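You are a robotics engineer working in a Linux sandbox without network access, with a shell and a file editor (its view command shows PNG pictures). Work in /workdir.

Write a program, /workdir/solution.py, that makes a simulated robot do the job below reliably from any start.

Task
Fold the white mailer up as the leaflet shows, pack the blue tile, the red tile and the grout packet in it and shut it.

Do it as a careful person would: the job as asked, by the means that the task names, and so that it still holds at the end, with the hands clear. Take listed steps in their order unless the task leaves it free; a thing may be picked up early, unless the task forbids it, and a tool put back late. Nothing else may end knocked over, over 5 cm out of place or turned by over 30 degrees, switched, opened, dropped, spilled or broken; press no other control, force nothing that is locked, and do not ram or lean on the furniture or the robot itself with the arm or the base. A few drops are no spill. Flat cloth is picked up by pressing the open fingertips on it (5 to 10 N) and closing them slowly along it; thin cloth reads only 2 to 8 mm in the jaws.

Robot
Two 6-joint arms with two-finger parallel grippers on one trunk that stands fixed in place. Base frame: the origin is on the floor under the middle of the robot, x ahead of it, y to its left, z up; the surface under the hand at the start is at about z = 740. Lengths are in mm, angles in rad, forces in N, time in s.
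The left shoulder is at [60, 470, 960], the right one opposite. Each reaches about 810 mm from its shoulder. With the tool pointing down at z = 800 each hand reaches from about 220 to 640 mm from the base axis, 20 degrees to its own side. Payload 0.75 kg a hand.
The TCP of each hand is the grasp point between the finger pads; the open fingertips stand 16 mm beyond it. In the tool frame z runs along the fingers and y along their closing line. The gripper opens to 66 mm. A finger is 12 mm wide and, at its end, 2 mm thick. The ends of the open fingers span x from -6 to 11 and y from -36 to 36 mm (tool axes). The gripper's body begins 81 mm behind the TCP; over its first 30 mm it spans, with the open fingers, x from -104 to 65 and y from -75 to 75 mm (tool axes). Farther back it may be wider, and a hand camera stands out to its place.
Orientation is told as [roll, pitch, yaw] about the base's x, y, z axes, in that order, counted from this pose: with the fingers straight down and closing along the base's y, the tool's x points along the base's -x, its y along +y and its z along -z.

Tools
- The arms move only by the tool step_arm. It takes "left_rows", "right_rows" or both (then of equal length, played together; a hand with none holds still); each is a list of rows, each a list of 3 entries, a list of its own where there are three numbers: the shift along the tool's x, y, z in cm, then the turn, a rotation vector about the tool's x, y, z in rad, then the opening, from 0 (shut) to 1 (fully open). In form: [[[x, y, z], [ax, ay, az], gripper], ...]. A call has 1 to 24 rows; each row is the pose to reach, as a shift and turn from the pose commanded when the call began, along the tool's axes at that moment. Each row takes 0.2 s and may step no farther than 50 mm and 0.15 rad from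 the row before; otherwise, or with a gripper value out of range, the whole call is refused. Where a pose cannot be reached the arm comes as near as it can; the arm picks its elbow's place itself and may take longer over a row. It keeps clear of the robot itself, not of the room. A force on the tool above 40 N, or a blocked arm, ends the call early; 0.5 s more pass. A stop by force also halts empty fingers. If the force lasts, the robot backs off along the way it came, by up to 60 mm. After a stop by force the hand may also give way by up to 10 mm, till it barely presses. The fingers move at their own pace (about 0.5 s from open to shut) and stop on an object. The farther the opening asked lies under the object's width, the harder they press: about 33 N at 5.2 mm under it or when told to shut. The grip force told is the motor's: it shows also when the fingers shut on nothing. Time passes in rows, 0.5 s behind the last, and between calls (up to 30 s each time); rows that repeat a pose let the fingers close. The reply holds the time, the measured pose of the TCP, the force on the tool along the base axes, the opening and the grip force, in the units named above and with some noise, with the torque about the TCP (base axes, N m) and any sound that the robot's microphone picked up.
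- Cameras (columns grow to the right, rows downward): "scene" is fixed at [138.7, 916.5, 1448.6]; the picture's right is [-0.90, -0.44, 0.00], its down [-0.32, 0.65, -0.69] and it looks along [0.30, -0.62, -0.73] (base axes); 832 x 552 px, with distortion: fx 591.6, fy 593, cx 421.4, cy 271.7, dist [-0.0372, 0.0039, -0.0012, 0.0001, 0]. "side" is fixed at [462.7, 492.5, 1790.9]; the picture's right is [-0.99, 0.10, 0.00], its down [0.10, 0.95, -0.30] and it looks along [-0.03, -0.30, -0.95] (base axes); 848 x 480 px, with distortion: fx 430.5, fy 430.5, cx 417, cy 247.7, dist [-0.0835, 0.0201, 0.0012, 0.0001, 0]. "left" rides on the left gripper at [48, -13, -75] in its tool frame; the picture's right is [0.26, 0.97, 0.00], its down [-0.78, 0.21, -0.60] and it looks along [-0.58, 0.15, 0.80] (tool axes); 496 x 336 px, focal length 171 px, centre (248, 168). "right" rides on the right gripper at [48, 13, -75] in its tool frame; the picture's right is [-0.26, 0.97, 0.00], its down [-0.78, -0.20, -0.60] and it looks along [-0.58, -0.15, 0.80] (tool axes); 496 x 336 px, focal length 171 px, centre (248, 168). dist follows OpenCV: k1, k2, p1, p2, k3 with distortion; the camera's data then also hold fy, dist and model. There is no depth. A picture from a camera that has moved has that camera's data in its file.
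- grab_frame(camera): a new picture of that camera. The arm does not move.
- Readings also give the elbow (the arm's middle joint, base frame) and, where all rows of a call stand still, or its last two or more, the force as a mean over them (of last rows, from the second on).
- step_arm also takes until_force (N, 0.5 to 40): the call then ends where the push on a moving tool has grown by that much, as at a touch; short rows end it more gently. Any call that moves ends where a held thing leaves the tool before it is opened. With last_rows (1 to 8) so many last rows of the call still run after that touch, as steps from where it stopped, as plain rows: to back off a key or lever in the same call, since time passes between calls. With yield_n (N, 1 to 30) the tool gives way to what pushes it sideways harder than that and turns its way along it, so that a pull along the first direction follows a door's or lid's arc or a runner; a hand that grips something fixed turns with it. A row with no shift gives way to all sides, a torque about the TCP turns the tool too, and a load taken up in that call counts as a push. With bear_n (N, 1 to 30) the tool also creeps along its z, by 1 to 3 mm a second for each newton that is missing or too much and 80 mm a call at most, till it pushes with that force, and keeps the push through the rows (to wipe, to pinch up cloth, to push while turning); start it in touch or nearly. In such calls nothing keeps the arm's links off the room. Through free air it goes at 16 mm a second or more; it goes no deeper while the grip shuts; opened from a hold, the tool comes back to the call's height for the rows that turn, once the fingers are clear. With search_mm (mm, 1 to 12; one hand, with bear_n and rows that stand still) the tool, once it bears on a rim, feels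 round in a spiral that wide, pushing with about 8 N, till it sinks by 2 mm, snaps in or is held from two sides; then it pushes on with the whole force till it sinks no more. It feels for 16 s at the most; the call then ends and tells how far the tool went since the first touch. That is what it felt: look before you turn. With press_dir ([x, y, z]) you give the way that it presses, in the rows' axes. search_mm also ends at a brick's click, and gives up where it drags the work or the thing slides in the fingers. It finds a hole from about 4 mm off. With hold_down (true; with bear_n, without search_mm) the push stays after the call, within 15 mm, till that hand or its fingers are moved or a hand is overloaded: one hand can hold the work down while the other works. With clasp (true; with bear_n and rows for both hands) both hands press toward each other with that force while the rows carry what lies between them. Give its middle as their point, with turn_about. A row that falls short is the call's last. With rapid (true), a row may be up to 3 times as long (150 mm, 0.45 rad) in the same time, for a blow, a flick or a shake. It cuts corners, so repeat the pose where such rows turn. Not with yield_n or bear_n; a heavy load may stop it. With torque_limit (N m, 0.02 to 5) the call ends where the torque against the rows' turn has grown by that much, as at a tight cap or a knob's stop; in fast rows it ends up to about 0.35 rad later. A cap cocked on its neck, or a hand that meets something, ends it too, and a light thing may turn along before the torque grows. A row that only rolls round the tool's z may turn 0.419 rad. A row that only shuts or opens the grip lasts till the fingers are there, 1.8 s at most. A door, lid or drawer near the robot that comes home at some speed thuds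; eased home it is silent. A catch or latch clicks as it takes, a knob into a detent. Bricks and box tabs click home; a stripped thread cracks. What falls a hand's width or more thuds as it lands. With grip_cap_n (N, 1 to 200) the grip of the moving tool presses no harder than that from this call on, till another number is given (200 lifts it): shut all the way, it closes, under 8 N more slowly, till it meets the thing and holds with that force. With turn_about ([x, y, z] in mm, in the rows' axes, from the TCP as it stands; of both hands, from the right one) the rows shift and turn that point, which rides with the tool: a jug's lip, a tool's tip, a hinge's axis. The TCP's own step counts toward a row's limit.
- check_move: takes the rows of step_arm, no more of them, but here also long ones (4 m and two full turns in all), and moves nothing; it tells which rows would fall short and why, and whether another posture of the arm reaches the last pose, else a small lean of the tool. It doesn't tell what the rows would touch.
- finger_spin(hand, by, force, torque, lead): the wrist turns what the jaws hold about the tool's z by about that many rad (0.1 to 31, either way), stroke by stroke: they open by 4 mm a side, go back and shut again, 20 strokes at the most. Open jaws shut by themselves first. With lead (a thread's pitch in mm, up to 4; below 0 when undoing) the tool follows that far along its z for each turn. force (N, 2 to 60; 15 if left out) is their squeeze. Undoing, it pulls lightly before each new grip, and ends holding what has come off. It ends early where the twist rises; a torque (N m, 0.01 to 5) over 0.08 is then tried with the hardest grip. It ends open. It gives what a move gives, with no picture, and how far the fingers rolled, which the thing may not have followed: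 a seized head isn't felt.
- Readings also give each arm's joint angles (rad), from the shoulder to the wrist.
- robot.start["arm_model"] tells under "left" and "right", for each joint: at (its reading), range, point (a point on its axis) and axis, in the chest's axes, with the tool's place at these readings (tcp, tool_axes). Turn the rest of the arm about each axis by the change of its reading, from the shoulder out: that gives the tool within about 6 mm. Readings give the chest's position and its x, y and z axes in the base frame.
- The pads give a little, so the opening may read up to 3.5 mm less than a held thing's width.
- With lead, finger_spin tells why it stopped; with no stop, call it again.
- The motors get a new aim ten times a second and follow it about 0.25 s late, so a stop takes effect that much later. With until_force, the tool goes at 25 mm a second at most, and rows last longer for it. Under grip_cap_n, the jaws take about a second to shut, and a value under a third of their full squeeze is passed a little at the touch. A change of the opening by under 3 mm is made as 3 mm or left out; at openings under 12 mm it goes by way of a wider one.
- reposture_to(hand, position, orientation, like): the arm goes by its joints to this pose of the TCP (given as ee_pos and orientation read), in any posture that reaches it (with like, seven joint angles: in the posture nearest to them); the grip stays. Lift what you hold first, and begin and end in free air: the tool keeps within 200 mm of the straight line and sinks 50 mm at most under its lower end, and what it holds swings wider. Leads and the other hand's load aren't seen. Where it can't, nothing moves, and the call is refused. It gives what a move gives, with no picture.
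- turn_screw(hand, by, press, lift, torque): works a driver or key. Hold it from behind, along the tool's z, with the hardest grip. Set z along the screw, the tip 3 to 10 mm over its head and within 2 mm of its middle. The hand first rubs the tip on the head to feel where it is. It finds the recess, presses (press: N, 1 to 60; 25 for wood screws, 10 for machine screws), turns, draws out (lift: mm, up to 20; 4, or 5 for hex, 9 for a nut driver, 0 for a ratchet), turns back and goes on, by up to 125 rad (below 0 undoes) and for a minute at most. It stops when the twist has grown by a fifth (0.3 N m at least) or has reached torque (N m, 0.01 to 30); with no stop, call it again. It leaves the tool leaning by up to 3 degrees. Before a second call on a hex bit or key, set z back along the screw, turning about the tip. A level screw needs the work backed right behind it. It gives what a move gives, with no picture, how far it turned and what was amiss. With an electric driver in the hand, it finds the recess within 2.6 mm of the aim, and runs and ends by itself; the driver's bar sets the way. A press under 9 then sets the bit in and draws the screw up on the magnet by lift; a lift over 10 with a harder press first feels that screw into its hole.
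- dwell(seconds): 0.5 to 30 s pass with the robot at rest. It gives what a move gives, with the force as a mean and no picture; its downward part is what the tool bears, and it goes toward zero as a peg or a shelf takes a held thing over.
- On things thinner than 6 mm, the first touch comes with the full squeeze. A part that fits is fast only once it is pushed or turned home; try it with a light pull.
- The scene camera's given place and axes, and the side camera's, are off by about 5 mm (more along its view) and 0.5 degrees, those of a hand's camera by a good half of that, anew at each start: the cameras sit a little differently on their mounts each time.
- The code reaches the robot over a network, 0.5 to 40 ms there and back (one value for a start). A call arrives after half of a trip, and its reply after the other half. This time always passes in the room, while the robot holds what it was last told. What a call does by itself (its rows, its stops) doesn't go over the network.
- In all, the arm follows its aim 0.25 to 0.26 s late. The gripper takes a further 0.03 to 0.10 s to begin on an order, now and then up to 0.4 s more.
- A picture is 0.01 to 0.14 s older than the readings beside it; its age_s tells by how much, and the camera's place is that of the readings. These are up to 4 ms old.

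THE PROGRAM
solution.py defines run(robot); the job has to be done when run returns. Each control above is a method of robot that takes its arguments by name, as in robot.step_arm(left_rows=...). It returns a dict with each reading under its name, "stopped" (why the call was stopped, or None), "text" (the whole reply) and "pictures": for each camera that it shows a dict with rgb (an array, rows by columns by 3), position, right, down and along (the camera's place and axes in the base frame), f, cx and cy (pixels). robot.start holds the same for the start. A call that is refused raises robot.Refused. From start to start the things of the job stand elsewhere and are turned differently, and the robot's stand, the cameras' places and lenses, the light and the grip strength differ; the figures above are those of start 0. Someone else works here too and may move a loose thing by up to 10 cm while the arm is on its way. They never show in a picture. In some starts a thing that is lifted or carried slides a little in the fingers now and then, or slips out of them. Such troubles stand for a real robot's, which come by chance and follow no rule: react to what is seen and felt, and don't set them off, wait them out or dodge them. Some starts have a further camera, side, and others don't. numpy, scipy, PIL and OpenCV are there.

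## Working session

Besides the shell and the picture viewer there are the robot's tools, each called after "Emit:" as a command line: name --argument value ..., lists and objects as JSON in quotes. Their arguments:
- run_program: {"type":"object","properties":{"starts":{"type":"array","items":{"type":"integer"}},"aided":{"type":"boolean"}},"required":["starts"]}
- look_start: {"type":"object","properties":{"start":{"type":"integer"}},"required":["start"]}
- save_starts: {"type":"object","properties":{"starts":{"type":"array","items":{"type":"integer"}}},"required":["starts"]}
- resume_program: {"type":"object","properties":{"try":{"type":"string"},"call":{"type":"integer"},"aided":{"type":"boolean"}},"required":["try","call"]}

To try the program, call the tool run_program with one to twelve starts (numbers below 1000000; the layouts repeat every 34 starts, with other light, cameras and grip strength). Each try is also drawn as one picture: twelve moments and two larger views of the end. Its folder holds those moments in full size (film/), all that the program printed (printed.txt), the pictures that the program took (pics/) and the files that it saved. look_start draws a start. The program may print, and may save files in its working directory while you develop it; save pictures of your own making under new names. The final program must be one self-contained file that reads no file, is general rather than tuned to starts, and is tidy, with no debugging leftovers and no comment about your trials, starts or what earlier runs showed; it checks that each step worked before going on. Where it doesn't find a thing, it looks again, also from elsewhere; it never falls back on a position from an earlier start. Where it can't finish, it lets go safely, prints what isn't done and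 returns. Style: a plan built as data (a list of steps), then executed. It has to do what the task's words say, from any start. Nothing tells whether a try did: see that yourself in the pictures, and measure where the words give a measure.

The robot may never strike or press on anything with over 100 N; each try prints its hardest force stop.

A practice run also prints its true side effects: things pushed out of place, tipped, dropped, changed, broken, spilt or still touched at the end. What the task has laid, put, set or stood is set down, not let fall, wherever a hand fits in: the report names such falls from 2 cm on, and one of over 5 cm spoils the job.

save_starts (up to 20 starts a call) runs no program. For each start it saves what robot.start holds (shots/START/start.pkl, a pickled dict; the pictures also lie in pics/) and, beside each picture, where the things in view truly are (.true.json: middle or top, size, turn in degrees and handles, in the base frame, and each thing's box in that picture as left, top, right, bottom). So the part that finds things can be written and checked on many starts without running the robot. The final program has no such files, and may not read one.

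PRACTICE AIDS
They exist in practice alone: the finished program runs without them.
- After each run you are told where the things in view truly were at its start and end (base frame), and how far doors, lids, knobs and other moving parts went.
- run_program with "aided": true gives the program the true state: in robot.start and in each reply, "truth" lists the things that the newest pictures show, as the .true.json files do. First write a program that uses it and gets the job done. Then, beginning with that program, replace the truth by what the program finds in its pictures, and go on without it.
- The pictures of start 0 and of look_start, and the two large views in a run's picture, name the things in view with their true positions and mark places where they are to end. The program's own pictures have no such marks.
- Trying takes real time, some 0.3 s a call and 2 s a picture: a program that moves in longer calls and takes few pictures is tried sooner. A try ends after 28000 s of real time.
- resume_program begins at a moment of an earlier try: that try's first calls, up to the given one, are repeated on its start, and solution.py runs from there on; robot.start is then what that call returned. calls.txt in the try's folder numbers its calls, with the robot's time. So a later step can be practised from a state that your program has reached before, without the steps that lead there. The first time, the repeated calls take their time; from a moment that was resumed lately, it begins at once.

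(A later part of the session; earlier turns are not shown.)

```bash
cd /workdir/dev; cat parts/b_job.py parts/c_start.py parts/h_plan.py
```

```text
# --------------------------------------------------------------------- job

U, V, W = np.eye(3)


def compass(bearing):
    return np.array([np.cos(bearing * DEG), np.sin(bearing * DEG), 0])


def slant(angle, towards):
    """The direction that leans from straight down towards another by so many degrees."""
    return np.sin(angle * DEG) * np.asarray(towards) - np.cos(angle * DEG) * W


def steps(first, last, size):
    return np.linspace(first, last, int(np.ceil(abs(last - first) / size)) + 1)


def between(keys, size):
    """Key rows of numbers with further rows between them, no number changing by more than size."""
    keys = np.array(keys, float)
    return np.concatenate([keys[:1]] + [np.linspace(a, b, int(np.abs((b - a) / size).max()) + 2)[1:]
                                        for a, b in zip(keys, keys[1:])])


def both_ways(*angles):
    return [s * angle for angle in angles for s in (1, -1) if angle or s > 0]


def raised(frame, height):
    return pose(None, height * W) @ frame


def lying_at(x, y, yaw, height=0.0):
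    return pose(about_z(yaw), [x, y, TABLE + height])


def pad(opening, side=1):
    """The inner edge of one fingertip."""
    return TIP + [0, side * opening / 2, 0]


def hovering(position, tilt=0, bearing=0, spin=0):
    """The pose of a hand that is spun about the vertical and then leans towards a bearing."""
    rotation = turn(tilt * DEG * compass(bearing - 90)) @ about_z(spin * DEG) @ DOWN
    return pose(rotation, np.add(position, TABLE * W) - rotation @ TIP)


PARKED = {"left": hovering([330, 520, 170]), "right": hovering([310, -290, 190])}


class Job:
    """What is known of the work, and the means of looking at it and getting at it."""

    def __init__(self, robot):
        self.rig = Rig(robot)
        self.belief = self.rig.belief
        self.cameras = (*self.rig.arms, *self.rig.fixed)
        self.things, self.ways, self.tries = {}, {}, Counter()
        self.leaflet = np.zeros((0, 3))
        self.calibrated, self.locked = set(), set()
        self.work_place = self.board_home = self.board_aside = None

    def angle(self, crease):
        return self.belief.angles()[crease]

    def expect(self, angles, spread=5.0):
        for crease, angle in angles.items():
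            self.belief.expect(crease, angle, spread)

    def look(self, *cameras, measure=()):
        """Looks at the mailer (with all cameras if none is named), and tells how far it is from where it was."""
        belief, cameras = self.belief, cameras or self.cameras
        views, mean, cov = [self.rig.view(name) for name in cameras], belief.mean.copy(), belief.cov.copy()
        for radius in (0, 40, 120):
            if radius:
                views += [self.rig.view(name) for name in self.cameras if all(view.name != name for view in views)]
                belief.relocate([view for view in views if view.camera[2, 3] > TABLE + 220], radius)
            if belief.observe(views, measure):
                return np.abs(place(belief.base(mean), 100 * CUBE) - place(belief.base(), 100 * CUBE)).max()
            belief.mean, belief.cov = mean.copy(), cov.copy()
        raise Failure("the mailer does not look as it should")

    def at(self, position, pointing, closing, point=TIP):
        return hand_pose(self.belief.base(), position, pointing, np.asarray(closing, float), point)

    def local(self, name, angles=()):
        """A panel's frame in the mailer's, with some creases at other angles."""
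        return unfold(np.eye(4), self.belief.angles() | dict(angles))[name]

    def lying(self, *more):
        return [name for name, frame in self.belief.panels().items() if frame[2, 2] > 0.9] + list(more)

    def obstacles(self, angles=(), without=()):
        card = card_cloud(unfold(self.belief.base(), self.belief.angles() | dict(angles)), without)
        return np.concatenate([card] + [place(frame, block(name, max(SIZES[name]) // 25 + 2))
                                        for name, frame in self.things.items() if name not in without])

    def in_turn(self, task, options):
        """Some options, starting one further on each time that a task is tried."""
        options = list(options)
        first = self.tries[task] % len(options)
        self.tries[task] += 1
        return options[first:] + options[:first]

    def roomiest(self, hand, options, path, opening, without=(), shared=None, enough=20.0):
        """The option whose path (poses, each with the creases' angles then) keeps farthest from all else.

        The other arm counts only for the first few poses, if their number is given as shared."""
        other, clouds, best = self.rig.cloud(OTHER[hand]), None, (0.0, None)
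        for option in options:
            poses, angles = zip(*path(option))
            clouds = clouds or [np.r_[self.obstacles(a, without), other[:0 if shared and k >= shared else None]]
                                for k, a in enumerate(angles)]
            rows, room = self.rig.posture(hand, poses)
            weighed(self, hand, option, room, rows, opening, poses, clouds)
            if room > best[0]:
                room = min(room, *(self.rig.gap(hand, q, opening, cloud) for q, cloud in zip(rows, clouds)))
                best = max(best, (room, option), key=lambda pair: pair[0])
            if best[0] >= enough:
                break
        chosen(best)
        if best[1] is None:
            raise NoRoom(f"the {hand} hand has no room to work")
        return best[1]

    def approach(self, hand, options, path, opening, without=(), shared=None, enough=20.0):
        """Picks the roomiest option and takes the hand to the start of its path, again if the mailer has moved."""
        options = list(options)
        for _ in range(3):
            option = self.roomiest(hand, options, path, opening, without, shared, enough)
            poses = [tool for tool, _ in path(option)]
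            self.go(hand, poses[0], opening, 2, poses[1:])
            if self.look(hand) < 15:
                return option
        raise Failure("the mailer does not stay in its place")

    def go(self, hand, target, opening=None, rest=0, then=()):
        self.rig.travel(hand, target, opening, self.obstacles(), rest, then)

    def back_off(self, hand, distance, lift=0, opening=None):
        self.rig.move(hand, raised(self.rig.aimed(hand), lift) @ pose(None, -distance * W), opening, 15)

    def park(self, hand):
        if np.abs(self.rig.aimed(hand) - PARKED[hand]).max() > 20:
            self.go(hand, PARKED[hand], OPEN)
# -------------------------------------------------------------- setting out

# Poses to look from: position over the table, lean, its bearing and spin.
OVERVIEWS = [((320, 300, 260), 15, 180, 0), ((330, 200, 240), 20, 180, -20), ((380, 420, 240), 10, 90, -80),
             ((280, 380, 220), 10, 180, 0)]
LOOKOUTS = [("left", hovering([390, 70, 220], spin=-70)), ("left", hovering([330, 300, 270])),
            ("left", hovering([320, 40, 170], spin=-40)), ("right", hovering([330, -220, 200], spin=40)),
            ("right", hovering([380, -130, 200], spin=-40)), ("left", hovering([420, 330, 250], spin=-100))]
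# Views that bring out an arm's errors, with their positions taken from the blank's middle.
SURVEY = {"left": [((0, 0, 150), 0, 0, 0), ((120, 0, 90), 20, 180, 80), ((0, -80, 70), 35, -90, -60),
                   ((30, 120, 60), 35, 90, 60), ((-20, 0, 60), 35, 180, -130), ((0, 150, 50), 45, -90, -90),
                   ((60, 0, 60), 10, 0, 20)],
          "right": [((0, -200, 150), 30, 60, 60), ((0, -170, 80), 45, 70, 120), ((0, -170, 80), 45, 40, 0),
                    ((0, -200, 55), 40, 90, 70), ((100, -130, 90), 50, 75, -60)]}
# Places of the mailer at which both arms reach all that they have to, the best first.
WORK_PLACES = sorted(((x, y, -94 * DEG) for x in range(335, 376, 5) for y in range(245, 286, 5) if y + 0.6 * x <= 492),
                     key=lambda where: np.hypot(2 * (where[0] - 362), where[1] - 262))
WIDE_REACHES = (24, 16, 12, 8, 6, 4, 3, 2.5)


def find_blank(job):
    """Finds the flat blank in the left hand's view, by a hint from any camera."""
    rig, belief = job.rig, job.belief
    mean, cov = belief.mean.copy(), belief.cov.copy()
    for position, *attitude in OVERVIEWS:
        rig.travel("left", hovering(position, *attitude), rest=2)
        views = [rig.view(name) for name in ("left", *rig.fixed)]
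        maps = [paleness(view) for view in views]
        for pale in (np.clip(sum(maps), -1, 1), *maps):
            belief.expect_at(*match_blank(pale), 40)
            belief.relocate(views[:1], 60)
            share = belief.fit(views[:1], WIDE_REACHES, True)
            note(job, f"blank {belief.matched.sum()}/{belief.seen.sum()} {where_mailer(job) * [1, 1, 1 / DEG]}")
            if share > 0.8 and belief.matched.sum() > 80:
                return
            belief.mean, belief.cov = mean.copy(), cov.copy()
    raise Failure("the mailer is not to be seen")


def calibrate(job, hand):
    """Learns where a hand and the fixed cameras truly are, from views of the flat blank."""
    rig, belief, arm, views = job.rig, job.belief, job.rig.arms[hand], []
    job.park(OTHER[hand])
    for shift, *attitude in SURVEY[hand]:
        with suppress(Failure):
            job.go(hand, hovering(np.r_[belief.mean[:2], 0] + shift, *attitude), OPEN, 2)
            views.append(rig.view(hand))
    if len(views) < 3:
        raise Failure(f"the {hand} hand does not get over the mailer")
    before, first = (belief.mean.copy(), belief.cov.copy(), arm.mount), belief.PARTS[hand].start
    arm.mount = seat_camera(arm.mount, [view.picture for view in views], arm.width)
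    guess = belief.search(views[:3], first + np.arange(9, 12), np.mgrid[-2:3, -2:3, -2:3].reshape(3, -1).T * 3 * DEG, 8)
    for index, spread in enumerate(ARM_SPREAD, first):
        belief.reset(index, 0, spread)
    if not job.calibrated:
        belief.expect_at(*where_mailer(job), 60)
    shares = [belief.fit([view], WIDE_REACHES, True, None if k else guess) for k, view in enumerate(views)]
    note(job, f"calibrated {[int(100 * s) for s in shares]} {arm.mount[:3, 3] - before[2][:3, 3]} {belief.errors(hand)[:3]} {belief.errors(hand)[6:12] / DEG}")
    if np.percentile(shares, 25) < 0.8:
        belief.mean, belief.cov, arm.mount = before
        raise Failure(f"the {hand} hand's views of the mailer do not agree")
    job.calibrated.add(hand)
    job.park(hand)
    for view in map(rig.view, rig.fixed):
        mean, cov = belief.mean.copy(), belief.cov.copy()
        turns = np.mgrid[-3:4, -3:4].reshape(2, -1).T * 0.6 * DEG @ view.camera[:3, :2].T
        guess = belief.search([view], belief.PARTS[view.name].start + np.arange(3, 6), turns, 4)
        if belief.fit([view], learn=True, guess=guess) < 0.7:
            belief.mean, belief.cov = mean, cov
        note(job, f"calibrated {view.name} {belief.matched.sum()}/{belief.seen.sum()}")


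def covers(frame, size, spot):
    return (np.abs(place(inverse(frame), [*spot[:2], TABLE]))[:2] < np.divide(size[:2], 2)).all()


def in_mailer(job, spot):
    return covers(job.belief.base(), (2 * HALF_LENGTH, 2 * HALF_WIDTH), spot)


def sight(job, name, views):
    """Notes where some views show a thing, and tells whether they do."""
    spot = spot_thing(name, views)
    if spot is None:
        return False
    height = SIZES["board"][2] * ("board" not in job.things or covers(job.things["board"], SIZES["board"], spot))
    frame, shown = fit_thing(name, views, lying_at(*spot, 0, BERTHS[name][2] if in_mailer(job, spot) else height))
    note(job, f"sight {shown:.2f}", thing=(name, frame))
    if shown > 0.6:
        job.things[name] = min((frame, frame @ pose(about_z(np.pi))),
                               key=lambda turned: angle_between(turned, job.things.get(name, frame)))
    return shown > 0.6


def find_things(job, *names):
    """Looks from one place after another until some things have all been seen."""
    for hand, lookout in LOOKOUTS:
        if hand in job.calibrated:
            job.park(OTHER[hand])
            job.go(hand, lookout, OPEN, 2)
            views = [job.rig.view(name) for name in (hand, *job.rig.fixed)]
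            names = [name for name in names if not sight(job, name, views)]
            if not names:
                return
    raise Failure(f"the {names[0]} is not to be seen")


def survey(job):
    """Finds the blank, the goods, the board that they lie on and the leaflet's foot."""
    job.park("right")
    if "left" not in job.calibrated:
        find_blank(job)
        calibrate(job, "left")
    white = 0
    for position, *attitude in ((380, 430, 230), 0, 0, 10), ((400, 220, 230), 0, 0, -15):
        job.go("left", hovering(position, *attitude), rest=2)
        white = white + paleness(job.rig.view("left"))
    cells = GRID[(cv2.morphologyEx(white, cv2.MORPH_OPEN, np.ones((4, 4))) > 0.3) & (GRID[..., 0] > 560)]
    find_things(job, *GOODS)
    goods = np.array([job.things[name][:2, 3] for name in GOODS])
    row = np.linalg.svd(goods - goods.mean(0))[2][0]
    job.things["board"] = job.board_home = lying_at(*goods.mean(0), np.arctan2(-row[0], row[1]))
    job.leaflet = cells[cKDTree(job.obstacles()[:, :2]).query(cells)[0] > 25]
    lay_out(job)


def clearance(job, places, board=None):
    """How near the mailer comes to the board and to the leaflet in some places."""
    board = job.things["board"] if board is None else board
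    card = card_cloud(unfold(np.eye(4), job.belief.angles())) * [1, 1, 0]
    card = np.concatenate([place(lying_at(*where), card) for where in places])
    return (box_distance(place(inverse(board), card), np.zeros(3), np.multiply(SIZES["board"], [0.5, 0.5, 50])),
            cKDTree(job.leaflet).query(card[card[:, 0] > 500, :2], distance_upper_bound=60)[0].min(initial=60))


def lay_out(job):
    """Picks the place to work at, and the least shift of the board that leaves room there."""
    rooms = np.array([min(clearance(job, [where])[1], 9) for where in WORK_PLACES])
    places = [where for where, room in zip(WORK_PLACES, rooms) if room >= rooms.max() - 2]
    headings = [heading for heading in (U, -U, V, -V) if job.board_home[1, :3] @ heading < -0.4]
    for distance, heading, job.work_place in product((0, 20, 30, *range(50, 160, 15)), headings, places):
        job.board_aside = job.board_home @ pose(None, distance * heading)
        if clearance(job, [job.work_place], job.board_aside)[0] > (18 if distance else 10):
            return


def where_mailer(job):
    return job.belief.mean[[0, 1, 5]]


def in_place(job, slack=1.0):
    return (np.abs(where_mailer(job) - job.work_place) < slack * np.array([4, 4, 1.2 * DEG])).all()


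# -------------------------------------------------------------------- plan


def let_go(job):
    """Sets down what the hands carry, opens them and draws them back."""
    rig = job.rig
    for hand, arm in rig.arms.items():
        if arm.load is not None and arm.width > 10:
            with suppress(Failure):
                rig.move(hand, raised(rig.tool(hand), TABLE - place(rig.tool(hand), TIP)[2]), speed=5, until_force=15)
        arm.load = None
        with suppress(Failure):
            rig.grip(hand, min(arm.width + 14, OPEN), grip_cap_n=200)
        for distance, lift in ((80, 12), (40, 30), (0, 60)):
            with suppress(Failure):
                job.back_off(hand, distance, lift)
                break
    job.ways.clear()


def clear_hands(job):
    for hand in ("right", "left", "right"):
        with suppress(Failure):
            job.park(hand)


def take_stock(job):
    """Looks anew at every crease that is not locked, from one place after another if need be."""
    loose = [name for name in CREASES if not any(name in side_panels(side) for side in job.locked)
             and "rim" not in name and not (job.locked and name in ENDS)]
    for shift, *attitude in job.in_turn("stock", [((-70, 60, 260), 0, 0, -30), ((-40, 150, 240), 10, -90, -70)]):
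        with suppress(Failure):
            job.go("left", hovering(np.r_[job.belief.mean[:2], 0] + shift, *attitude), OPEN, 2)
        with suppress(Failure):
            return job.look(measure=2 * loose)


def surveyed(job):
    return "board" in job.things


def calibrated(job, hand):
    return hand in job.calibrated


def within_reach(job):
    return in_place(job, 2) or wings_inside(job)


def locked(job, side):
    return side in job.locked


# What a step is for, the test that tells that it is done, and its moves: each a function with its arguments.
Step = namedtuple("Step", "purpose test moves")

PLAN = [
    Step("find the mailer and the goods", (surveyed,), [(survey,)]),
    Step("push the board aside", (board_aside,), [(push_board_aside,)]),
    Step("slide the mailer between the hands", (within_reach,), [(slide_mailer,)]),
    Step("sight the mailer with the right hand", (calibrated, "right"), [(calibrate, "right")]),
    *(Step(f"crease the {side} {end} ear", (bent, f"{side} {end} ear", 62), [(pin_blank,), (fold_ear, side, end)])
      for side, end in EARS),
    Step("crease the front wall", (bent, "front", 12), [(pin_blank,), (crease_wall, "front", 55)]),
    Step("crease the back wall", (bent, "back", 12), [(pin_blank,), (crease_wall, "back", 70)]),
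    Step("crease the left side", (bent, "left outer", 35), [(pin_blank,), (crease_left_side,)]),
    Step("stand the walls up and roll in the left side", (locked, "left"),
         [(pin_blank,), (stand_front_wall,), (stand_back_wall,), (lay_lid_back,), (roll_left_side,), (leave_ears,)]),
    Step("raise the right side", (bent, "right outer", 30), [(take_right_side,), (raise_right_side,)]),
    Step("roll in the right side", (locked, "right"), [(swing_right_side,), (roll_right_side,)]),
    Step("set the box straight", (within_reach,), [(slide_mailer,)]),
    *(Step(f"pack the {name}", (packed, name), [(pack, name)]) for name in GOODS),
    Step("fold the wings in", (wings_inside,), [(fold_left_wing,), (fold_right_wing,), (lower_wings,)]),
    Step("tuck the flap in", (tuck_inside,), [(fold_tuck,), (tuck_in,)]),
    Step("press the lid shut", (shut,), [(press_lid,)]),
    Step("push the board back", (board_back,), [(push_board_back,)]),
]
TRIES_PER_STEP = 4


def call(job, function, *arguments):
    return function(job, *arguments)


def work_through(job):
    """Does those steps of the plan that are not done yet; gives the step that fails, if one does."""
    for step in PLAN:
        try:
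            if not call(job, *step.test):
                for move in step.moves:
                    call(job, *move)
                if not call(job, *step.test):
                    raise Failure("it did not come out as it should")
        except Failure as trouble:
            print(f"Could not {step.purpose}: {trouble}")
            return step
    return None


def run(robot):
    job, failures = Job(robot), Counter()
    while step := work_through(job):
        let_go(job)
        failures[step.purpose] += 1
        if failures[step.purpose] >= TRIES_PER_STEP:
            print("Not done:", "; ".join(later.purpose for later in PLAN[PLAN.index(step):]))
            break
        if surveyed(job):
            take_stock(job)
    clear_hands(job)
```

```bash
cd /workdir/dev; cat parts/d_walls.py parts/e_tow.py
```

```text
# ---------------------------------------------------------- ears and walls

EAR_LENGTH = 57.2
UPRIGHT = {"front": 90, "back": 90}
EAR_SPOTS = np.array([88, 78, 100, 72])
RIGHT_EARS = ["right front ear", "right back ear"]


def sprung_back(angle):
    """Where a crease comes to rest after it has been bent so far."""
    return 0.55 * (angle - 8)


def slope_of(job, name):
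    return np.arccos(np.clip(job.local(name)[2, 2], -1, 1)) / DEG


def pin_blank(job):
    """Pins the blank's right end to the table with the right hand."""
    rig, corner = job.rig, [7.8, 0, 16]

    def tool(way, height):
        tilt, u, bearing = way
        return job.at([u, 0, height], slant(tilt, compass(180 + bearing)), compass(270 + bearing), corner)

    if job.ways.get("right") == "pin":
        return
    ways = [(tilt, u, bearing) for tilt, u in ((50, 205), (42, 215), (33, 222)) for bearing in (0, -12)]
    way = job.approach("right", ways, lambda way: [(tool(way, 40), {}), (tool(way, 0), {})], OPEN, NAMES, enough=8)
    rig.move("right", tool(way, 1), speed=8)
    for push in (8, 18):
        rig.move("right", tool(way, 1), push=-push * W)
    note(job, "pinned", "right", point=corner)
    if place(rig.tool("right"), corner)[2] > TABLE + 5:
        raise Failure("the right hand does not get down to the blank")
    job.ways["right"] = "pin"


def tip_flap(job, name, radius, spots, most):
    """Stands one fingertip on a flat flap's crease, nips its edge with the other and tips it up."""
    rig, hinge = job.rig, PANELS[name][1][0]
    s, span = np.sign(hinge), min(radius, 61)
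    last, least = (most, 5) if radius > span else (0.6 * most, 10)

    def tool(way, angle, height=0.0, roll=0.0):
        v, spin = way
        lift = turn(-s * angle * DEG * V)
        return job.at([hinge - s, v, height] + lift @ [s * radius, 0, 0], slant(angle + level + roll, s * U),
                      spin * s * U, pad(span, spin))

    def feel(roll, finger):
        rig.move("left", tool(way, 0, -1.5 + max(roll, 0), roll), push=-4 * W, rest=1)
        return place(rig.tool("left"), pad(OPEN, finger * way[1]))[2]

    inward = -3 * s * job.belief.base()[:3, 0] if job.ways.get("right") == "pin" else -3 * W
    for push in (5, 6, 7, 5, 8, 6):
        if slope_of(job, name) > least:
            return
        level = -1.3
        way = job.approach("left", product(job.in_turn(name, spots), (1, -1)), lambda way: [
            (tool(way, *key), {}) for key in ((0, 45), (0, 0), (most, 0))], OPEN, job.lying(), enough=8)
        rig.move("left", [tool(way, 0, 10, -2), tool(way, 0, 0, -2)], speed=6)
        table, card = feel(-2, 1), feel(2, -1)
        level = -np.clip(card - table - 0.1, 0.3, 2.7) / OPEN / DEG
        rig.move("left", tool(way, 0, -1.2), push=-4 * W)
        rig.move("left", tool(way, 0, -1.2), span - 3, push=-4 * W)
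        note(job, f"felt {table:.2f} {card:.2f} nipped %.2f %.2f" % tuple(place(rig.tool("left"), pad(rig.arms["left"].width, finger * way[1]))[2] for finger in (1, -1)))
        with suppress(Slip):
            rig.move("left", [tool(way, a, -1.2) for a in np.r_[steps(0, most, 5), steps(most, last, 5)[1:]]],
                     span - 9, push=inward - push * W, grip_cap_n=8, carrying=True)
        note(job, "tipped", cam="left")
        rig.move("left", raised(rig.aimed("left"), 45), OPEN, 15, rest=1, grip_cap_n=200)
        job.expect({name: sprung_back(most)})
        job.look("left", measure=[name])
    if slope_of(job, name) <= least:
        raise Failure(f"the {name} did not come up")


def swing_flap(job, name, length, spots, most, gap):
    """Puts one finger behind a flap's raised edge and swings it over; gives the hand's pose for any angle."""
    hinge, axis = (np.r_[v, 0] for v in PANELS[name][1:3])
    out, first = unit(hinge), job.angle(name)

    def tool(way, angle, clear=0.0, height=0.0):
        tilt, spot, spin, lean = way
        lie = turn(max(angle, 84 - tilt) * DEG * axis) @ out
        bite = np.interp(angle, [60, 90], [min(length * np.sin(first * DEG) - 1.7, 12), 12])
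        edge = place(job.local(name, {name: angle}), hinge + length * out + spot * abs(axis) - CARD / 2 * W)
        return job.at(edge + (clear - np.interp(angle, [25, 70], [3, 0])) * out + height * W - bite * lie,
                      turn(lean * DEG * np.interp(angle, [30, 60], [0, 1]) * abs(out)) @ slant(tilt, -out),
                      spin * out, pad(gap, spin))

    way = job.approach("left", product((12, 5), spots, (1, -1), (0, 20)), lambda way: [
        (tool(way, first, 9, 40), {})] + [(tool(way, angle), {name: angle}) for angle in steps(first, most, 30)],
        gap, job.lying(name), enough=8)
    first = job.angle(name)
    job.rig.move("left", [tool(way, first, 9)] + [tool(way, a) for a in steps(first, max(first, 48), 6)], speed=8)
    job.rig.move("left", [tool(way, a) for a in steps(max(first, 48), most, 8)])
    note(job, "most")
    return partial(tool, way)


def fold_ear(job, side, end):
    """Bends an ear far over, so that it stays standing."""
    ear, spots, rest = f"{side} {end} ear", ENDS[end] * EAR_SPOTS, sprung_back(142)
    for _ in range(3):
        tip_flap(job, ear, EAR_LENGTH, spots, 40)
        tool = swing_flap(job, ear, EAR_LENGTH, spots, 146, 40)
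        job.rig.move("left", [tool(a) for a in steps(146, rest - 5, 8)] + [tool(rest - 5, 8), tool(rest - 5, 8, 35)],
                     speed=15, rest=1)
        job.expect({ear: rest})
        job.look("left", measure=[ear])
        if bent(job, ear, 64):
            return
    raise Failure(f"the {ear} does not stand")


def bent(job, crease, least):
    return job.angle(crease) >= least


def raise_wall(job, end, most):
    """Raises the front or back wall by its left ear; one that is raised only part way is let back down."""
    rig, e, ear = job.rig, ENDS[end], f"left {end} ear"

    def tool(way, wall, flap, out=0):
        bias, spin, _ = way
        frame = job.local(ear, {end: wall, ear: flap})
        return job.at(place(frame, [-127, e * 108, 0]), frame[:3, :3] @ compass(-e * (most - 32 + bias)),
                      spin * frame[:3, 2], TIP + out * W)

    def keys(way):
        first, free = job.angle(end), job.angle(ear)
        if most < 85:
            return np.array([(first, free), (most, free + way[2]), (sprung_back(most), free)])
        return np.array([(first, free), (np.clip(first + 15, 60, 80), 90), (most, 95 + way[2])])

    def path(way):
        first, middle, last = keys(way)
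        return [(tool(way, *first, 40), {})] + [(tool(way, *key), {end: key[0], ear: key[1]}) for key in np.r_[
            np.linspace(first, middle, 4), np.linspace(middle, last, 3)[1:]]]

    way = job.approach("left", product((0, -7, 7, -14, 14, -22, -30), (1, -1), (0, -6, 6, 12)), path, 24, [ear], enough=15)
    rig.move("left", tool(way, *keys(way)[0]), speed=10)
    rig.grip("left", 0)
    rig.move("left", [tool(way, *key) for key in between(keys(way), 5)])
    note(job, "most", cam="right")
    job.expect(dict(zip((end, ear), keys(way)[-1])))


def crease_wall(job, end, most):
    raise_wall(job, end, most)
    job.rig.grip("left", 24)
    job.back_off("left", 40)
    job.look("left", "right", measure=[end])


def on_ears(job, way, canted=0.0, height=0.0, inward=0.0):
    """The pose and opening in which a hand's fingers lie across the right ears' top edges."""
    tilt, skew = way
    front, back = (place(job.local(f"right {end} ear", UPRIGHT), [117, e * 125.9, 0]) for end, e in ENDS.items())
    depths, s = np.array([14 + skew, 14]), np.sign(tilt)
    touches = np.c_[7.8 + 0.2 * depths, [0, 0], 16 - depths]
    span = np.sqrt(np.sum((back - front) ** 2 - (touches[1] - touches[0]) ** 2))
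    opening = span - (1.2 + 0.27 * depths).sum()
    touches[:, 1] = (opening / 2 + 1.2 + 0.27 * depths) * [s, -s]
    inside = hand_pose(np.eye(4), touches[0], touches[1] - touches[0], W, np.zeros(3))
    cant = turn(canted * DEG * U)
    across = job.at(front + [-inward, 0, height], cant @ (back - front), cant @ slant(tilt, -U), np.zeros(3))
    return across @ inverse(inside), min(opening, OPEN)


def stand_front_wall(job):
    """The left hand swings the front wall up and holds it until a right finger bears on its ear."""
    rig = job.rig
    upright = inverse(job.belief.base()) @ swing_flap(job, "front", HEIGHT, (-35, -55), 94, OPEN)(94)
    spin = -np.sign(upright[1, 1])
    for opening in (14, 0):
        rig.move("left", job.at(place(upright, pad(OPEN, spin)), slant(6, -V), -spin * V, pad(opening, spin)),
                 opening, 8, rest=1)
    job.back_off("right", 10, 15)
    job.expect({"front": 92, "left front ear": 88, "left outer": job.angle("left outer") - 6})
    job.look("left", "right", measure=["front"])
    if not bent(job, "front", 80):
        raise Failure("the front wall did not come up")
    tow(job)
    job.ways["right"] = way = job.roomiest("right", product((62, 55, 58, 68), (10, 18, 3, -3)), lambda way: [
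        (on_ears(job, way, 22, 30)[0], {}), (on_ears(job, way, 22)[0], UPRIGHT),
        (on_ears(job, way, 0, 0, 12)[0], UPRIGHT)], 62, RIGHT_EARS)
    job.go("right", *on_ears(job, way, 22, 30), 2, [on_ears(job, way)[0]])
    job.look("right")
    rig.move("right", [on_ears(job, way, 22)], speed=6)
    rig.move("right", [on_ears(job, way, 22)], push=-8 * W)
    note(job, "pressed", "right", "right")
    rig.grip("left", 24)
    job.back_off("left", 40)
    job.look("left", "right", measure=["front"])
    if not bent(job, "front", 80):
        raise Failure("the front wall does not stay up")


def stand_back_wall(job):
    """The left hand raises the back wall, and the right hand's other finger comes down on its ear."""
    rig, way = job.rig, job.ways["right"]
    raise_wall(job, "back", 91)
    rig.move("right", [on_ears(job, way, a) for a in steps(22, 0, 3)], push=-8 * W)
    rig.move("right", [on_ears(job, way)], push=-16 * W)
    rig.move("right", [on_ears(job, way, inward=12)], speed=4, push=-16 * W)
    note(job, "in", "right", "right")
    rig.grip("left", 20)
    job.back_off("left", 40)
    job.expect({"left back ear": 88, "right front ear": 97, "right back ear": 105, "left outer": None} | UPRIGHT)
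    job.look(measure=ENDS)
    if not all(bent(job, end, 82) for end in ENDS):
        raise Failure("the walls do not stay up")


def lay_lid_back(job):
    """Bends the lid away, so that it leaves room over the box."""
    first, most = job.angle("lid"), -85

    def tool(way, angle, clear=0):
        closing, tilt = way
        return job.at(place(job.local("lid", {"lid": angle}), [-30, 225, 2 + clear]),
                      slant(np.interp(angle, [-60, 0], [15, tilt]), V), compass(closing))

    if first < -30:
        return
    way = job.approach("left", product((180, 0, 90, 270), (42, 55)), lambda way: [(tool(way, first, 15), {})] + [
        (tool(way, a), {"lid": a}) for a in steps(first, most, 30)], 0, ["lid"])
    job.rig.move("left", [tool(way, a) for a in np.r_[steps(first, most, 6), steps(most, 0.4 * most, 5)]])
    job.back_off("left", 40)
    job.expect({"lid": most / 2})
    job.look("left", *job.rig.fixed, measure=["lid"])
    if job.angle("lid") > -25:
        raise Failure("the lid does not stay back")
# -------------------------------------------------------- moving the mailer

EARS = [("left", "front"), ("left", "back"), ("right", "back"), ("right", "front")]


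def on_ear(job, way, angle, opening=0.0, out=0.0):
    """The pose in which an ear's edge, at some angle, lies on the left hand's lower finger."""
    (side, end), yaw, spin = way
    ear, s = f"{side} {end} ear", SIDES[side]
    lie = job.local(ear, {ear: max(angle, 40)})[:3, :3]
    return job.at(place(job.local(ear, {ear: angle}), [s * (EAR_HINGE + EAR_LENGTH), ENDS[end] * 90, -CARD / 2]),
                  lie @ (compass(yaw) * [-s, 1, 1]), spin * lie[:, 2], pad(opening + CARD, -spin) + (out - 18) * W)


def tow_by_ear(job):
    """Tips an ear up if it lies flat, gets a finger under it, grips it by its faces and tows the blank."""
    rig, gap, ears = job.rig, 32, {where: "%s %s ear" % where for where in EARS}

    def path(way):
        first, shift = max(job.angle(ears[way[0]]), 18), lying_at(*job.work_place) @ inverse(job.belief.base())
        return [(on_ear(job, way, *key), {}) for key in ((first, gap - 10, 50), (first, gap), (80,))] + [
            (shift @ on_ear(job, way, *key), {}) for key in ((80,), (44,), (44, 0, 40))]

    options = list(product(job.in_turn("tow", EARS), both_ways(0, 15, 30), (1, -1)))
    while True:
        where = job.roomiest("left", options, path, gap, NAMES, enough=10)[0]
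        with suppress(NoRoom):
            tip_flap(job, ears[where], EAR_LENGTH, ENDS[where[1]] * EAR_SPOTS, 46)
            break
        options = [way for way in options if way[0] != where]
    way = job.approach("left", (way for way in options if way[0] == where), path, gap, NAMES, enough=10)
    first, tool = job.angle(ears[where]), partial(on_ear, job, way)
    rig.move("left", tool(first, gap - 10, 26), speed=8, rest=1)
    rig.settle("left")
    rig.move("left", [tool(first, gap - 10, 9), tool(first + 4, gap - 3)], speed=5)
    note(job, "under", cam="left")
    rig.move("left", [(tool(*key), key[1]) for key in between([(first + 4, gap), (max(first, 38), 14)], 6)]
             + [(tool(max(first, 40)), 14)])
    rig.grip("left", 0)
    note(job, "grip", cam="left")
    rig.move("left", [tool(angle) for angle in steps(max(first, 40), 80, 7)], rest=1)
    job.expect({ears[where]: 80})
    job.look("left", *rig.fixed, measure=[ears[where]])
    if not bent(job, ears[where], 68):
        raise Failure(f"the {ears[where]} is not between the fingers")
    tow(job)
    hinge, axis = (job.belief.panels()[ears[where]][:3] @ [*v, 0, k] for v, k in zip(PANELS[ears[where]][1:3], (1, 0)))
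    rig.move("left", [nudge([0, 0, 0, *(angle * DEG * axis)], hinge) @ rig.aimed("left") for angle in steps(0, -36, 6)])
    rig.grip("left", 20)
    job.back_off("left", 40)
    job.expect({ears[where]: 44})
    job.look("left", *rig.fixed)


def way_round(job, here, goal):
    """Places that lead the mailer to a goal, turning where there is room for that."""
    spots = sorted(product(range(320, 441, 30), range(240, 451, 35)), key=lambda xy: np.hypot(*(xy - here[:2])))
    ways = [[here, goal]] + [[here, (*spot, here[2]), (*spot, goal[2]), goal] for spot in spots]
    enough = min(*clearance(job, [here, goal]), 13) - 3
    return max((between(way, [12, 12, 2.5 * DEG]) for way in ways), key=lambda way: min(*clearance(job, way), enough))


def tow(job):
    """Slides the mailer, which the left hand grips, to where both hands can work on it."""
    rig = job.rig
    for _ in range(3):
        if in_place(job):
            return
        here = where_mailer(job)
        hold = inverse(lying_at(*here)) @ rig.aimed("left")
        note(job, f"route {here * [1, 1, 1 / DEG]} to {job.work_place * np.array([1, 1, 1 / DEG])}")
        rig.move("left", [lying_at(*where) @ hold for where in way_round(job, here, job.work_place)], rest=1)
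        note(job, "slid")
        job.belief.expect_at(*job.work_place, 10)
        job.look("left", *rig.fixed)


def slide_mailer(job):
    job.park("right")
    if "left" not in job.locked:
        return tow_by_ear(job)
    grip_left_wall(job)
    tow(job)
    job.rig.grip("left", 30)
    job.back_off("left", 70)
    return job.look("left", *job.rig.fixed)


def push_board(job, hand, goal):
    """Pushes the board along one of its axes, with both fingertips against its edge."""
    rig, board = job.rig, job.things["board"]
    heading = unit(place(inverse(board), goal[:3, 3])).round()

    def tool(way, frame, clear=0.0, lift=0.0):
        tilt, spin = way
        edge = -heading * (np.abs(heading) @ SIZES["board"] / 2 + 4.5 + clear)
        return hand_pose(frame, edge + (4.5 + lift) * W, slant(tilt, heading), spin * np.cross(W, heading))

    def path(way):
        return [(tool(way, *key), {}) for key in ((board, 15, 45), (board, 15), (goal, 0), (goal, 15, 45))]

    job.park(OTHER[hand])
    way = job.roomiest(hand, product((20, 10, 30, 40), (1, -1)), path, OPEN, job.lying(*SIZES), enough=8)
    poses = [frame for frame, _ in path(way)]
    job.go(hand, poses[0], OPEN, 0, poses[1:])
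    rig.move(hand, poses[1], speed=10, rest=1)
    rig.settle(hand)
    rig.move(hand, poses[2], speed=5, rest=2)
    note(job, "pushed", hand, hand)
    short = max(rig.miss(hand) @ board[:3, :3] @ heading, 0)
    job.things["board"] = goal @ pose(None, -short * heading)
    rig.move(hand, [tool(way, goal, short + 10), tool(way, goal, short + 10, 45)], speed=10)


def push_board_aside(job):
    before = np.array([job.things[name][:3, 3] - job.things["board"][:3, 3] for name in GOODS])
    push_board(job, "left", job.board_aside)
    find_things(job, *GOODS)
    job.things["board"][:2, 3] = np.median([job.things[name][:3, 3] for name in GOODS] - before, 0)[:2]


def push_board_back(job):
    push_board(job, "right", job.board_home)


def board_aside(job):
    return "right" in job.locked or clearance(job, [job.work_place])[0] > 7


def board_back(job):
    return np.linalg.norm((job.things["board"] - job.board_home)[:2, 3]) < 35
```

```bash
cd /workdir/dev; cat parts/e_sides.py parts/f_pack.py
```

```text
# ------------------------------------------------------------ rolled sides

INNER_HINGE, INNER_EDGE = 168.7, 235.0
FINGER_END = 2.3


def curled(side, outer, top):
    """The angles of one side's three creases, from its outer wall's and the two upper ones' together."""
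    return {side + " outer": outer, side + " rim": top / 2, side + " inner": top / 2}


def side_angles(job, side):
    return job.angle(side + " outer"), job.angle(side + " rim") + job.angle(side + " inner")


def side_panels(side):
    return [name for name in NAMES if side in name and "wing" not in name] + ["floor"]


def on_side(job, side, way, outer, top, opening=0.0, tilt=None):
    """The pose and opening with the lower fingertip on the outer face of a side's inner wall."""
    (spin, u, v, yaw, _), s = way, SIDES[side]
    tilt = 90 - outer - top if tilt is None else tilt
    lie = turn(-s * (90 - tilt) * DEG * V)
    beneath = CARD / 2 + FINGER_END * max(np.sin((outer + top + tilt - 180) * DEG), 0)
    tip = place(job.local(side + " inner", curled(side, outer, top)), [s * u, v, -beneath])
    return job.at(tip, lie @ (compass(yaw) * [-s, 1, 1]), spin * lie[:, 2], pad(max(opening, CARD), -spin)), opening


def under_side(job, side, way, u, w, opening):
    """The pose with the lower fingertip at a place beside or under a side's edge."""
    tool, spot = on_side(job, side, way, 0, 90 - way[-1])[0], place(job.belief.base(), [SIDES[side] * u, way[2], w])
    return pose(None, spot - place(tool, pad(opening, -way[0]))) @ tool


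def reach_side(job, side, options, keys, opening, w):
    return job.approach(side, options, lambda way: [
        (under_side(job, side, way, *spot, opening), {}) for spot in ((255, w + 22), (240, w))] + [
        (on_side(job, side, way, *key)[0], curled(side, *key[:2])) for key in keys(way)], opening, side_panels(side))


def grip_side(job, side, way, outer, opening):
    """With a finger under a side's edge, lifts it a little and grips its inner wall by the faces."""
    rig, top = job.rig, 90 - way[-1] - outer
    rig.move(side, [on_side(job, side, way, outer, top, opening)], speed=8)
    note(job, "under", side, side)
    rig.move(side, [on_side(job, side, way, outer, top, narrower) for narrower in steps(opening, 14, 10)]
             + [(on_side(job, side, way, outer, top)[0], 14)])
    rig.grip(side, 0)
    note(job, "grip", side)
    job.expect(curled(side, outer, top))


def crease_left_side(job):
    """Swings the left side up once, so that it rests steeply enough to shove the ears in."""
    rig, keys = job.rig, [(12, 28), (28, 12), (108, 24), (53, 8)]
    tip_flap(job, "left inner", INNER_EDGE - INNER_HINGE, (0, -10, 10), 30)
    way = reach_side(job, "left", product((1, -1), (205,), (0,), (0, 15, -15), (50,)),
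                     lambda _: between(keys, 25), 40, 3)
    rig.move("left", under_side(job, "left", way, 245, 3.3, 40), speed=8, rest=1)
    rig.settle("left")
    rig.move("left", [under_side(job, "left", way, *spot, 40) for spot in ((230, 3.3), (215, 10))], speed=5)
    grip_side(job, "left", way, keys[0][0], 40)
    rig.move("left", [on_side(job, "left", way, *key) for key in between(keys, 6)])
    rig.grip("left", 24)
    job.back_off("left", 45)
    job.expect(curled("left", *keys[-1]))
    job.look(measure=["left outer", "left inner"])


def astride(job, side, way, outer, top, tilt, spare=0.0, clear=0.0):
    """The pose and opening with one fingertip on a side's inner wall and the other behind its outer wall."""
    (spin, v, lean), s = way, SIDES[side]
    edge = place(job.local(side + " inner", curled(side, outer, top)), [s * INNER_EDGE, v, -CARD / 2 - clear])
    lie = max(outer + top, 114 - tilt) * DEG
    tip = edge - 22 * np.array([s * np.cos(lie), 0, np.sin(lie)])
    thick = FINGER_END * (outer + top < 180 - tilt)
    across = HALF_LENGTH + np.interp(top, [150, 170], [3.5, CARD / 2]) - s * tip[0]
    opening = np.clip(spare + across / np.cos(tilt * DEG) - thick, 0, OPEN)
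    pointing = turn(lean * DEG * U) @ slant(tilt, -s * U)
    return job.at(tip, pointing, spin * U, pad(opening + 2 * thick, -s * spin)), opening


def lock_side(job, side, way, keys):
    """Rolls a side's inner wall down, squeezes it against the outer one and strokes it down till its tabs click."""
    rig, clicks = job.rig, 0
    rig.move("left", [astride(job, side, way, *key) for key in between(keys, 8)])
    note(job, "rolled", cam="left")
    for attempt in range(3):
        if attempt:
            rig.grip("left", 14, grip_cap_n=200)
            rig.move("left", astride(job, side, way, 90, 176, -6)[0])
        rig.move("left", [astride(job, side, way, 90, *key)[0] for key in ((166, -6), (169, -2), (174, 3), (180, 6))
                          if not attempt or key[0] > 170], 0, rest=2)
        note(job, "squeezed", cam="left")
        clicks += rig.heard.count("click")
        if rig.arms["left"].width < 3:
            raise Failure(f"the {side} side is not between the fingers")
        upright = astride(job, side, way, 90, 180, -2)[0]
        upright[:3, 3] += place(rig.tool("left"), TIP) - place(upright, TIP)
        rig.move("left", upright, 0)
        clicks += rig.heard.count("click")
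        if clicks < 2:
            rig.move("left", raised(upright, -7), 0, 3, rest=2, push=-15 * W, grip_cap_n=8)
            clicks += rig.heard.count("click")
            note(job, f"seated {clicks}", cam="left")
            rig.move("left", rig.tool("left"), 0)
        if clicks >= 2:
            break
    rig.grip("left", 30, grip_cap_n=200)
    job.back_off("left", 85)
    job.expect(curled(side, 90, 180) | {f"{side} {end} ear": 90 for end in ENDS}, 1)
    job.expect(UPRIGHT, 3)
    job.look(measure=[side + " inner"])
    if side_angles(job, side)[1] < 168:
        raise Failure(f"the {side} side does not stay rolled in")
    job.locked.add(side)


def roll_left_side(job):
    outer, top = side_angles(job, "left")
    keys = [(outer, top, 50), (70, max(top, 24), 46), (88, max(top, 50), 45), (90, 90, 27), (90, 135, 6), (90, 163, -6)]
    way = job.approach("left", product((1, -1), (0, -15), (0, 12, 24)), lambda way: [
        (astride(job, "left", way, *keys[0], clear=20)[0], {})] + [
        (astride(job, "left", way, *key)[0], curled("left", *key[:2])) for key in keys], 0, side_panels("left"))
    job.rig.move("left", [astride(job, "left", way, *keys[0])], speed=10)
    lock_side(job, "left", way, keys)


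def leave_ears(job):
    rig = job.rig
    for push in (8, 4, 0):
        rig.move("right", rig.aimed("right"), push=-push * W)
    rig.move("right", raised(rig.aimed("right"), 8), speed=2)
    job.back_off("right", 10, 20)
    job.back_off("right", 60, 25)
    del job.ways["right"]
    job.expect(dict.fromkeys(RIGHT_EARS, 75))
    job.expect(UPRIGHT, 3)
    job.look(measure=RIGHT_EARS)


def on_left_wall(job, way, w=20.0, tipped=0.0):
    """The pose in which the left hand grips the rolled left side from above, with the box tipped up on that side."""
    spin, lean = way
    tip = turn(-tipped * DEG * V)
    return job.at(tip @ [2.5, 0, w] - HALF_LENGTH * U, tip @ slant(lean, V), spin * tip @ U)


def grip_left_wall(job):
    way = job.approach("left", product((1, -1), (0, 12, 24)), lambda way: [
        (on_left_wall(job, way, *key), {}) for key in ((90, 0), (20, 0), (20, 12))], 30, side_panels("left"), enough=8)
    job.rig.move("left", on_left_wall(job, way), speed=15, rest=1)
    job.rig.grip("left", 0)
    return partial(on_left_wall, job, way, 20)


RIGHT_WAYS = list(product((1,), (194,), (-33,), (16, 12, 20, 24, 8, 28, 4), (50, 56, 62)))


def right_swing(way):
    """Outer wall's angle, upper creases' angle, opening and hand's tilt, as a finger swings the right side over."""
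    tilt = way[-1]
    return [(10, 20, OPEN, tilt), (50, 8, OPEN, tilt), (74, 12, OPEN, tilt), (88, 42, OPEN, tilt),
            (90, 66, 40, tilt), (90, 148 - tilt, 0, tilt)]


def take_right_side(job):
    """Tips the box by its left wall, for the right hand to get a finger under the right side."""
    rig, tipping = job.rig, grip_left_wall(job)
    job.ways["right"] = way = reach_side(job, "right", RIGHT_WAYS, right_swing, OPEN, 20)
    rig.move("left", tipping(12), speed=3)
    note(job, "tilted", "left", "right")
    rig.move("right", [under_side(job, "right", way, u, 20, OPEN) for u in (248, 224)], speed=10)
    rig.move("left", tipping(0), speed=3)
    grip_side(job, "right", way, 8, OPEN)
    rig.grip("left", 30)
    job.back_off("left", 70)
    job.look("left", "right", measure=["right inner"])
    if slope_of(job, "right inner") < 15:
        raise Failure("the right hand has not got the right side")


def raise_right_side(job):
    """Drags the right ears in with the left hand while the right one swings the outer wall up past them."""
    rig, hold = job.rig, job.ways["right"]
    way = job.approach("left", product((-55, -48), (10, 18, 3)), lambda way: [
        (on_ears(job, way, 0, *key)[0], {}) for key in ((30, 0), (0, 0), (0, 16))], 62, side_panels("right"))
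    rig.move("left", [on_ears(job, way)], speed=8)
    rig.move("left", [on_ears(job, way)], push=-10 * W)
    rig.move("left", [on_ears(job, way, inward=16)], speed=4, push=-10 * W)
    note(job, "ears", "left", "left")
    keys = [(8, 82 - hold[-1], 0), (10, 20, OPEN), (50, 8, OPEN), (72, 8, OPEN), (42, 4, OPEN)]
    for pair in zip(keys, keys[1:]):
        rig.move("right", [on_side(job, "right", hold, *key, hold[-1]) for key in between(pair, 8)])
        note(job, str(pair[1]), "right")
    rig.move("left", [on_ears(job, way, 0, 35, 16)], speed=12)
    job.expect(curled("right", *keys[-1][:2]) | dict.fromkeys(RIGHT_EARS, 88))
    job.look("left", "right", measure=["right outer"])


def swing_right_side(job):
    """Pins the floor with the left hand while the right one swings the right side up and over."""
    rig, (outer, top) = job.rig, side_angles(job, "right")

    def tool(way, w):
        spin, v = way
        return job.at([-48, v, w], -W, spin * V)

    def keys(hold):
        return [(outer, top, OPEN, hold[-1])] + [(max(a, outer), max(b, top), *rest)
                                                 for a, b, *rest in right_swing(hold)[1:]]

    if "right" not in job.ways:
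        job.ways["right"] = job.approach("right", RIGHT_WAYS, lambda way: [
            (on_side(job, "right", way, *keys(way)[0])[0] @ pose(None, [0, -8, -55]), {})] + [
            (on_side(job, "right", way, *key)[0], {}) for key in keys(way)], OPEN, side_panels("right"))
    way = job.approach("left", product((-1, 1), (-12, -22)), lambda way: [
        (tool(way, w), curled("right", 90, bend)) for w, bend in ((90, 0), (2, 60), (2, 90))], 0, ["floor"])
    rig.move("left", tool(way, 2), speed=20)
    rig.move("left", tool(way, 2), push=-7 * W)
    note(job, "pinned")
    hold = job.ways["right"]
    rig.move("right", [on_side(job, "right", hold, *key) for key in between(keys(hold), 8)])
    note(job, "over", "right", "left")
    job.back_off("left", 85)
    job.expect(curled("right", *keys(hold)[-1][:2]) | dict.fromkeys(RIGHT_EARS, 90))
    job.look("left", "right", measure=["right outer", "right inner"])
    if min(side_angles(job, "right")) < 65:
        raise Failure("the right side did not swing over")


def roll_right_side(job):
    """The left hand takes the right side over from the right hand, and rolls it in."""
    rig, (outer, top) = job.rig, side_angles(job, "right")
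    keys = [(outer, top + 10, -36, 20), (outer, top + 12, 14, 20), (90, 118, 14, 0), (90, 135, 6, 0), (90, 163, -6, 0)]
    way = job.approach("left", product((-1, 1), (18, 10, 26), (12, 6, 0)), lambda way: [
        (astride(job, "right", way, *keys[0], 28)[0], {})] + [
        (astride(job, "right", way, *key)[0], {}) for key in keys], OPEN, side_panels("right"), 2)
    rig.move("left", [astride(job, "right", way, *keys[0])], speed=8)
    note(job, "taken", "left", "left")
    job.back_off("right", 0, 8)
    job.back_off("right", 190)
    del job.ways["right"]
    rig.move("left", [astride(job, "right", way, *key) for key in between(keys[:2], 7)])
    note(job, "astride", "left", "left")
    lock_side(job, "right", way, keys[1:])
# ----------------------------------------------------------------- packing

GRIP_FORCE = {"blue tile": 28, "red tile": 28, "grout packet": 12}
GRASPS = [(spin, lean, roll) for roll in both_ways(0, 8) for lean in both_ways(0, 12, 24, 36, 48) for spin in (1, -1)]


def grasp(spin, lean, roll):
    """The tool's pose in a thing's frame, when it holds the thing across its width."""
    cant = turn(roll * DEG * U)
    height = 4 + 5 * abs(np.sin(lean * DEG)) + 25 * abs(np.sin(roll * DEG))
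    return hand_pose(np.eye(4), height * W, cant @ slant(lean, U), cant @ (spin * V))


def berth(job, name):
    return job.belief.base() @ pose(about_z(90 * DEG), BERTHS[name])


def packed(job, name):
    return name in job.things and all(covers(job.belief.base(), (186, 128), corner)
                                      for corner in place(job.things[name], block(name)))


def reaches(job, hand, tool, opening, points):
    rows = job.rig.posture(hand, [raised(tool, 45), tool])[0]
    return rows is not None and all(job.rig.gap(hand, q, opening, points) > 2 for q in rows)


def grips(job, hand, name, frame, ways):
    """Those of some ways of gripping a thing for which a hand has room at a place."""
    points = job.obstacles(without=[name, "board", "floor"])
    return [way for way in ways if reaches(job, hand, frame @ grasp(*way), SIZES[name][1], points)]


def check_grip(job, hand, name):
    if abs(job.rig.arms[hand].width - SIZES[name][1] + 1) > 6:
        raise Slip(f"the {name} is not in the {hand} hand")


def pick_up(job, hand, name, way):
    """Lifts a thing, and tells whether it was still where it had been seen."""
    rig, first = job.rig, job.things[name]
    job.go(hand, raised(first, 45) @ grasp(*way), OPEN, 2, [first @ grasp(*way)])
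    if not sight(job, name, [rig.view(hand)]):
        return find_things(job, name)
    if np.abs(place(first, block(name)) - place(job.things[name], block(name))).max() > 15:
        return False
    tool = job.things[name] @ grasp(*way)
    rig.move(hand, [raised(tool, 25), tool], speed=10, rest=1)
    rig.grip(hand, 0, grip_cap_n=GRIP_FORCE[name])
    note(job, "gripped", hand)
    del job.things[name]
    check_grip(job, hand, name)
    rig.arms[hand].load = inverse(grasp(*way)), SIZES[name]
    rig.move(hand, raised(tool, 45), speed=12)
    return True


def slid_by(job, hand, name):
    """How far a thing has slid along its length in the fingers."""
    held = job.rig.tool(hand) @ job.rig.arms[hand].load[0]
    frame, shown = fit_thing(name, [job.rig.view(hand, load=False)], held)
    note(job, f"held {shown:.2f} {(inverse(held) @ frame)[:2, 3]}", hand, thing=(name, frame))
    along, across = (inverse(held) @ frame)[:2, 3]
    return along if shown > 0.3 and abs(across) < 5 and abs(along) > 3 else 0.0


def set_down(job, hand, name, way, goal, drop):
    """Takes a held thing over the place that a function gives, and lowers it by so much until it stands."""
    rig = job.rig
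    for _ in range(4):
        job.go(hand, raised(goal(), drop) @ grasp(*way), 0, 2, [goal() @ grasp(*way)])
        rig.settle(hand)
        check_grip(job, hand, name)
        if in_mailer(job, goal()[:2, 3]) and job.look(hand, *rig.fixed) > 15:
            continue
        tool = goal() @ pose(None, -slid_by(job, hand, name) * U) @ grasp(*way)
        rig.move(hand, [raised(tool, drop), raised(tool, 6)], speed=14)
        rig.move(hand, raised(tool, -1.5), speed=4, rest=1)
        note(job, "down", hand)
        if rig.miss(hand)[2] > -9:
            rig.arms[hand].load = None
            rig.grip(hand, SIZES[name][1] + 6)
            rig.move(hand, raised(tool, drop), speed=20, rest=1, grip_cap_n=200)
            return sight(job, name, [rig.view(hand)])
        rig.move(hand, raised(tool, drop), speed=14)
    raise Failure(f"the {name} does not go down")


def carry(job, hand, name, ways, goal, drop):
    job.park(OTHER[hand])
    way = job.roomiest(hand, ways, lambda way: [(raised(goal(), h) @ grasp(*way), {}) for h in (drop, 0)],
                       SIZES[name][1] + 4, ["floor", *SIZES], enough=5)
    if pick_up(job, hand, name, way):
        set_down(job, hand, name, way, goal, drop)


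def draw_nearer(job, name):
    """Hooks the shut fingers over the far edge of a thing that no hand can grip, and draws it towards the middle."""
    rig, frame, points = job.rig, job.things[name], job.obstacles(without=[name, "board"])
    away = unit(np.r_[frame[:2, 3] - [330, 0], 0])
    for tilt, hand, spin in product((0, 20, 35, 50), SIDES, (1, -1)):
        outward = unit(away + unit(np.r_[frame[:2, 3] - rig.arms[hand].shoulder[:2], 0]))
        reach = np.min(np.divide(SIZES[name], 2) / np.maximum(np.abs(outward @ frame[:3, :3]), 1e-6))
        tool = hand_pose(np.eye(4), place(frame, SIZES[name][2] * W) + reach * outward, slant(tilt, outward),
                         spin * np.cross(W, outward), TIP + [7 * spin, 0, -11])
        shift = pose(None, -45 * outward)
        if reaches(job, hand, tool, 0, points) and reaches(job, hand, shift @ tool, 0, points):
            job.park(OTHER[hand])
            job.go(hand, raised(tool, 45), 0, 0, [tool])
            rig.move(hand, pose(None, 5 * outward) @ tool, speed=10)
            rig.move(hand, [shift @ tool, raised(shift @ tool, 45)], speed=6)
            note(job, "drawn", hand, hand)
            return find_things(job, name)
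    raise Failure(f"the {name} is out of reach")


def relay(job, name, onward):
    """Brings a thing to a free place from which the left hand can take it in one of some ways."""
    points = job.obstacles(without=[name])
    spots = [lying_at(x, y, yaw * DEG) for y in (*both_ways(0, 30, 60, 80, 100), 115, -130, -160)
             for x in (350, 380, 320, 410, 295, 440) for yaw in both_ways(90, 120, 60, 150)]
    spots = [spot for spot in spots
             if box_distance(place(inverse(spot), points), np.zeros(3), np.array([SIZES[name][0] / 2, 36, 300])) > 12]
    for hand in SIDES:
        picks = grips(job, hand, name, job.things[name], GRASPS)[:4]
        for spot in spots:
            if (puts := grips(job, hand, name, spot, picks)) and grips(job, "left", name, spot, onward):
                return carry(job, hand, name, puts, spot.copy, 45)
    draw_nearer(job, name)


def pack(job, name):
    """Brings a thing into the box with the left hand, by way of the right one if it lies too far off."""
    find_things(job, *(other for other in GOODS if not packed(job, other)))
    for _ in range(8):
        if name not in job.things:
            find_things(job, name)
        if packed(job, name):
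            return
        walls = job.obstacles(without=["floor", *SIZES])
        onward = [way for way in product((1, -1), both_ways(0, 10, 20), (0,))
                  if reaches(job, "left", berth(job, name) @ grasp(*way), 54, walls)]
        for _ in range(2):
            job.things[name] = job.things[name] @ pose(about_z(np.pi))
            if ways := grips(job, "left", name, job.things[name], onward):
                carry(job, "left", name, ways, partial(berth, job, name), 90 - BERTHS[name][2])
                break
        else:
            relay(job, name, onward)
```

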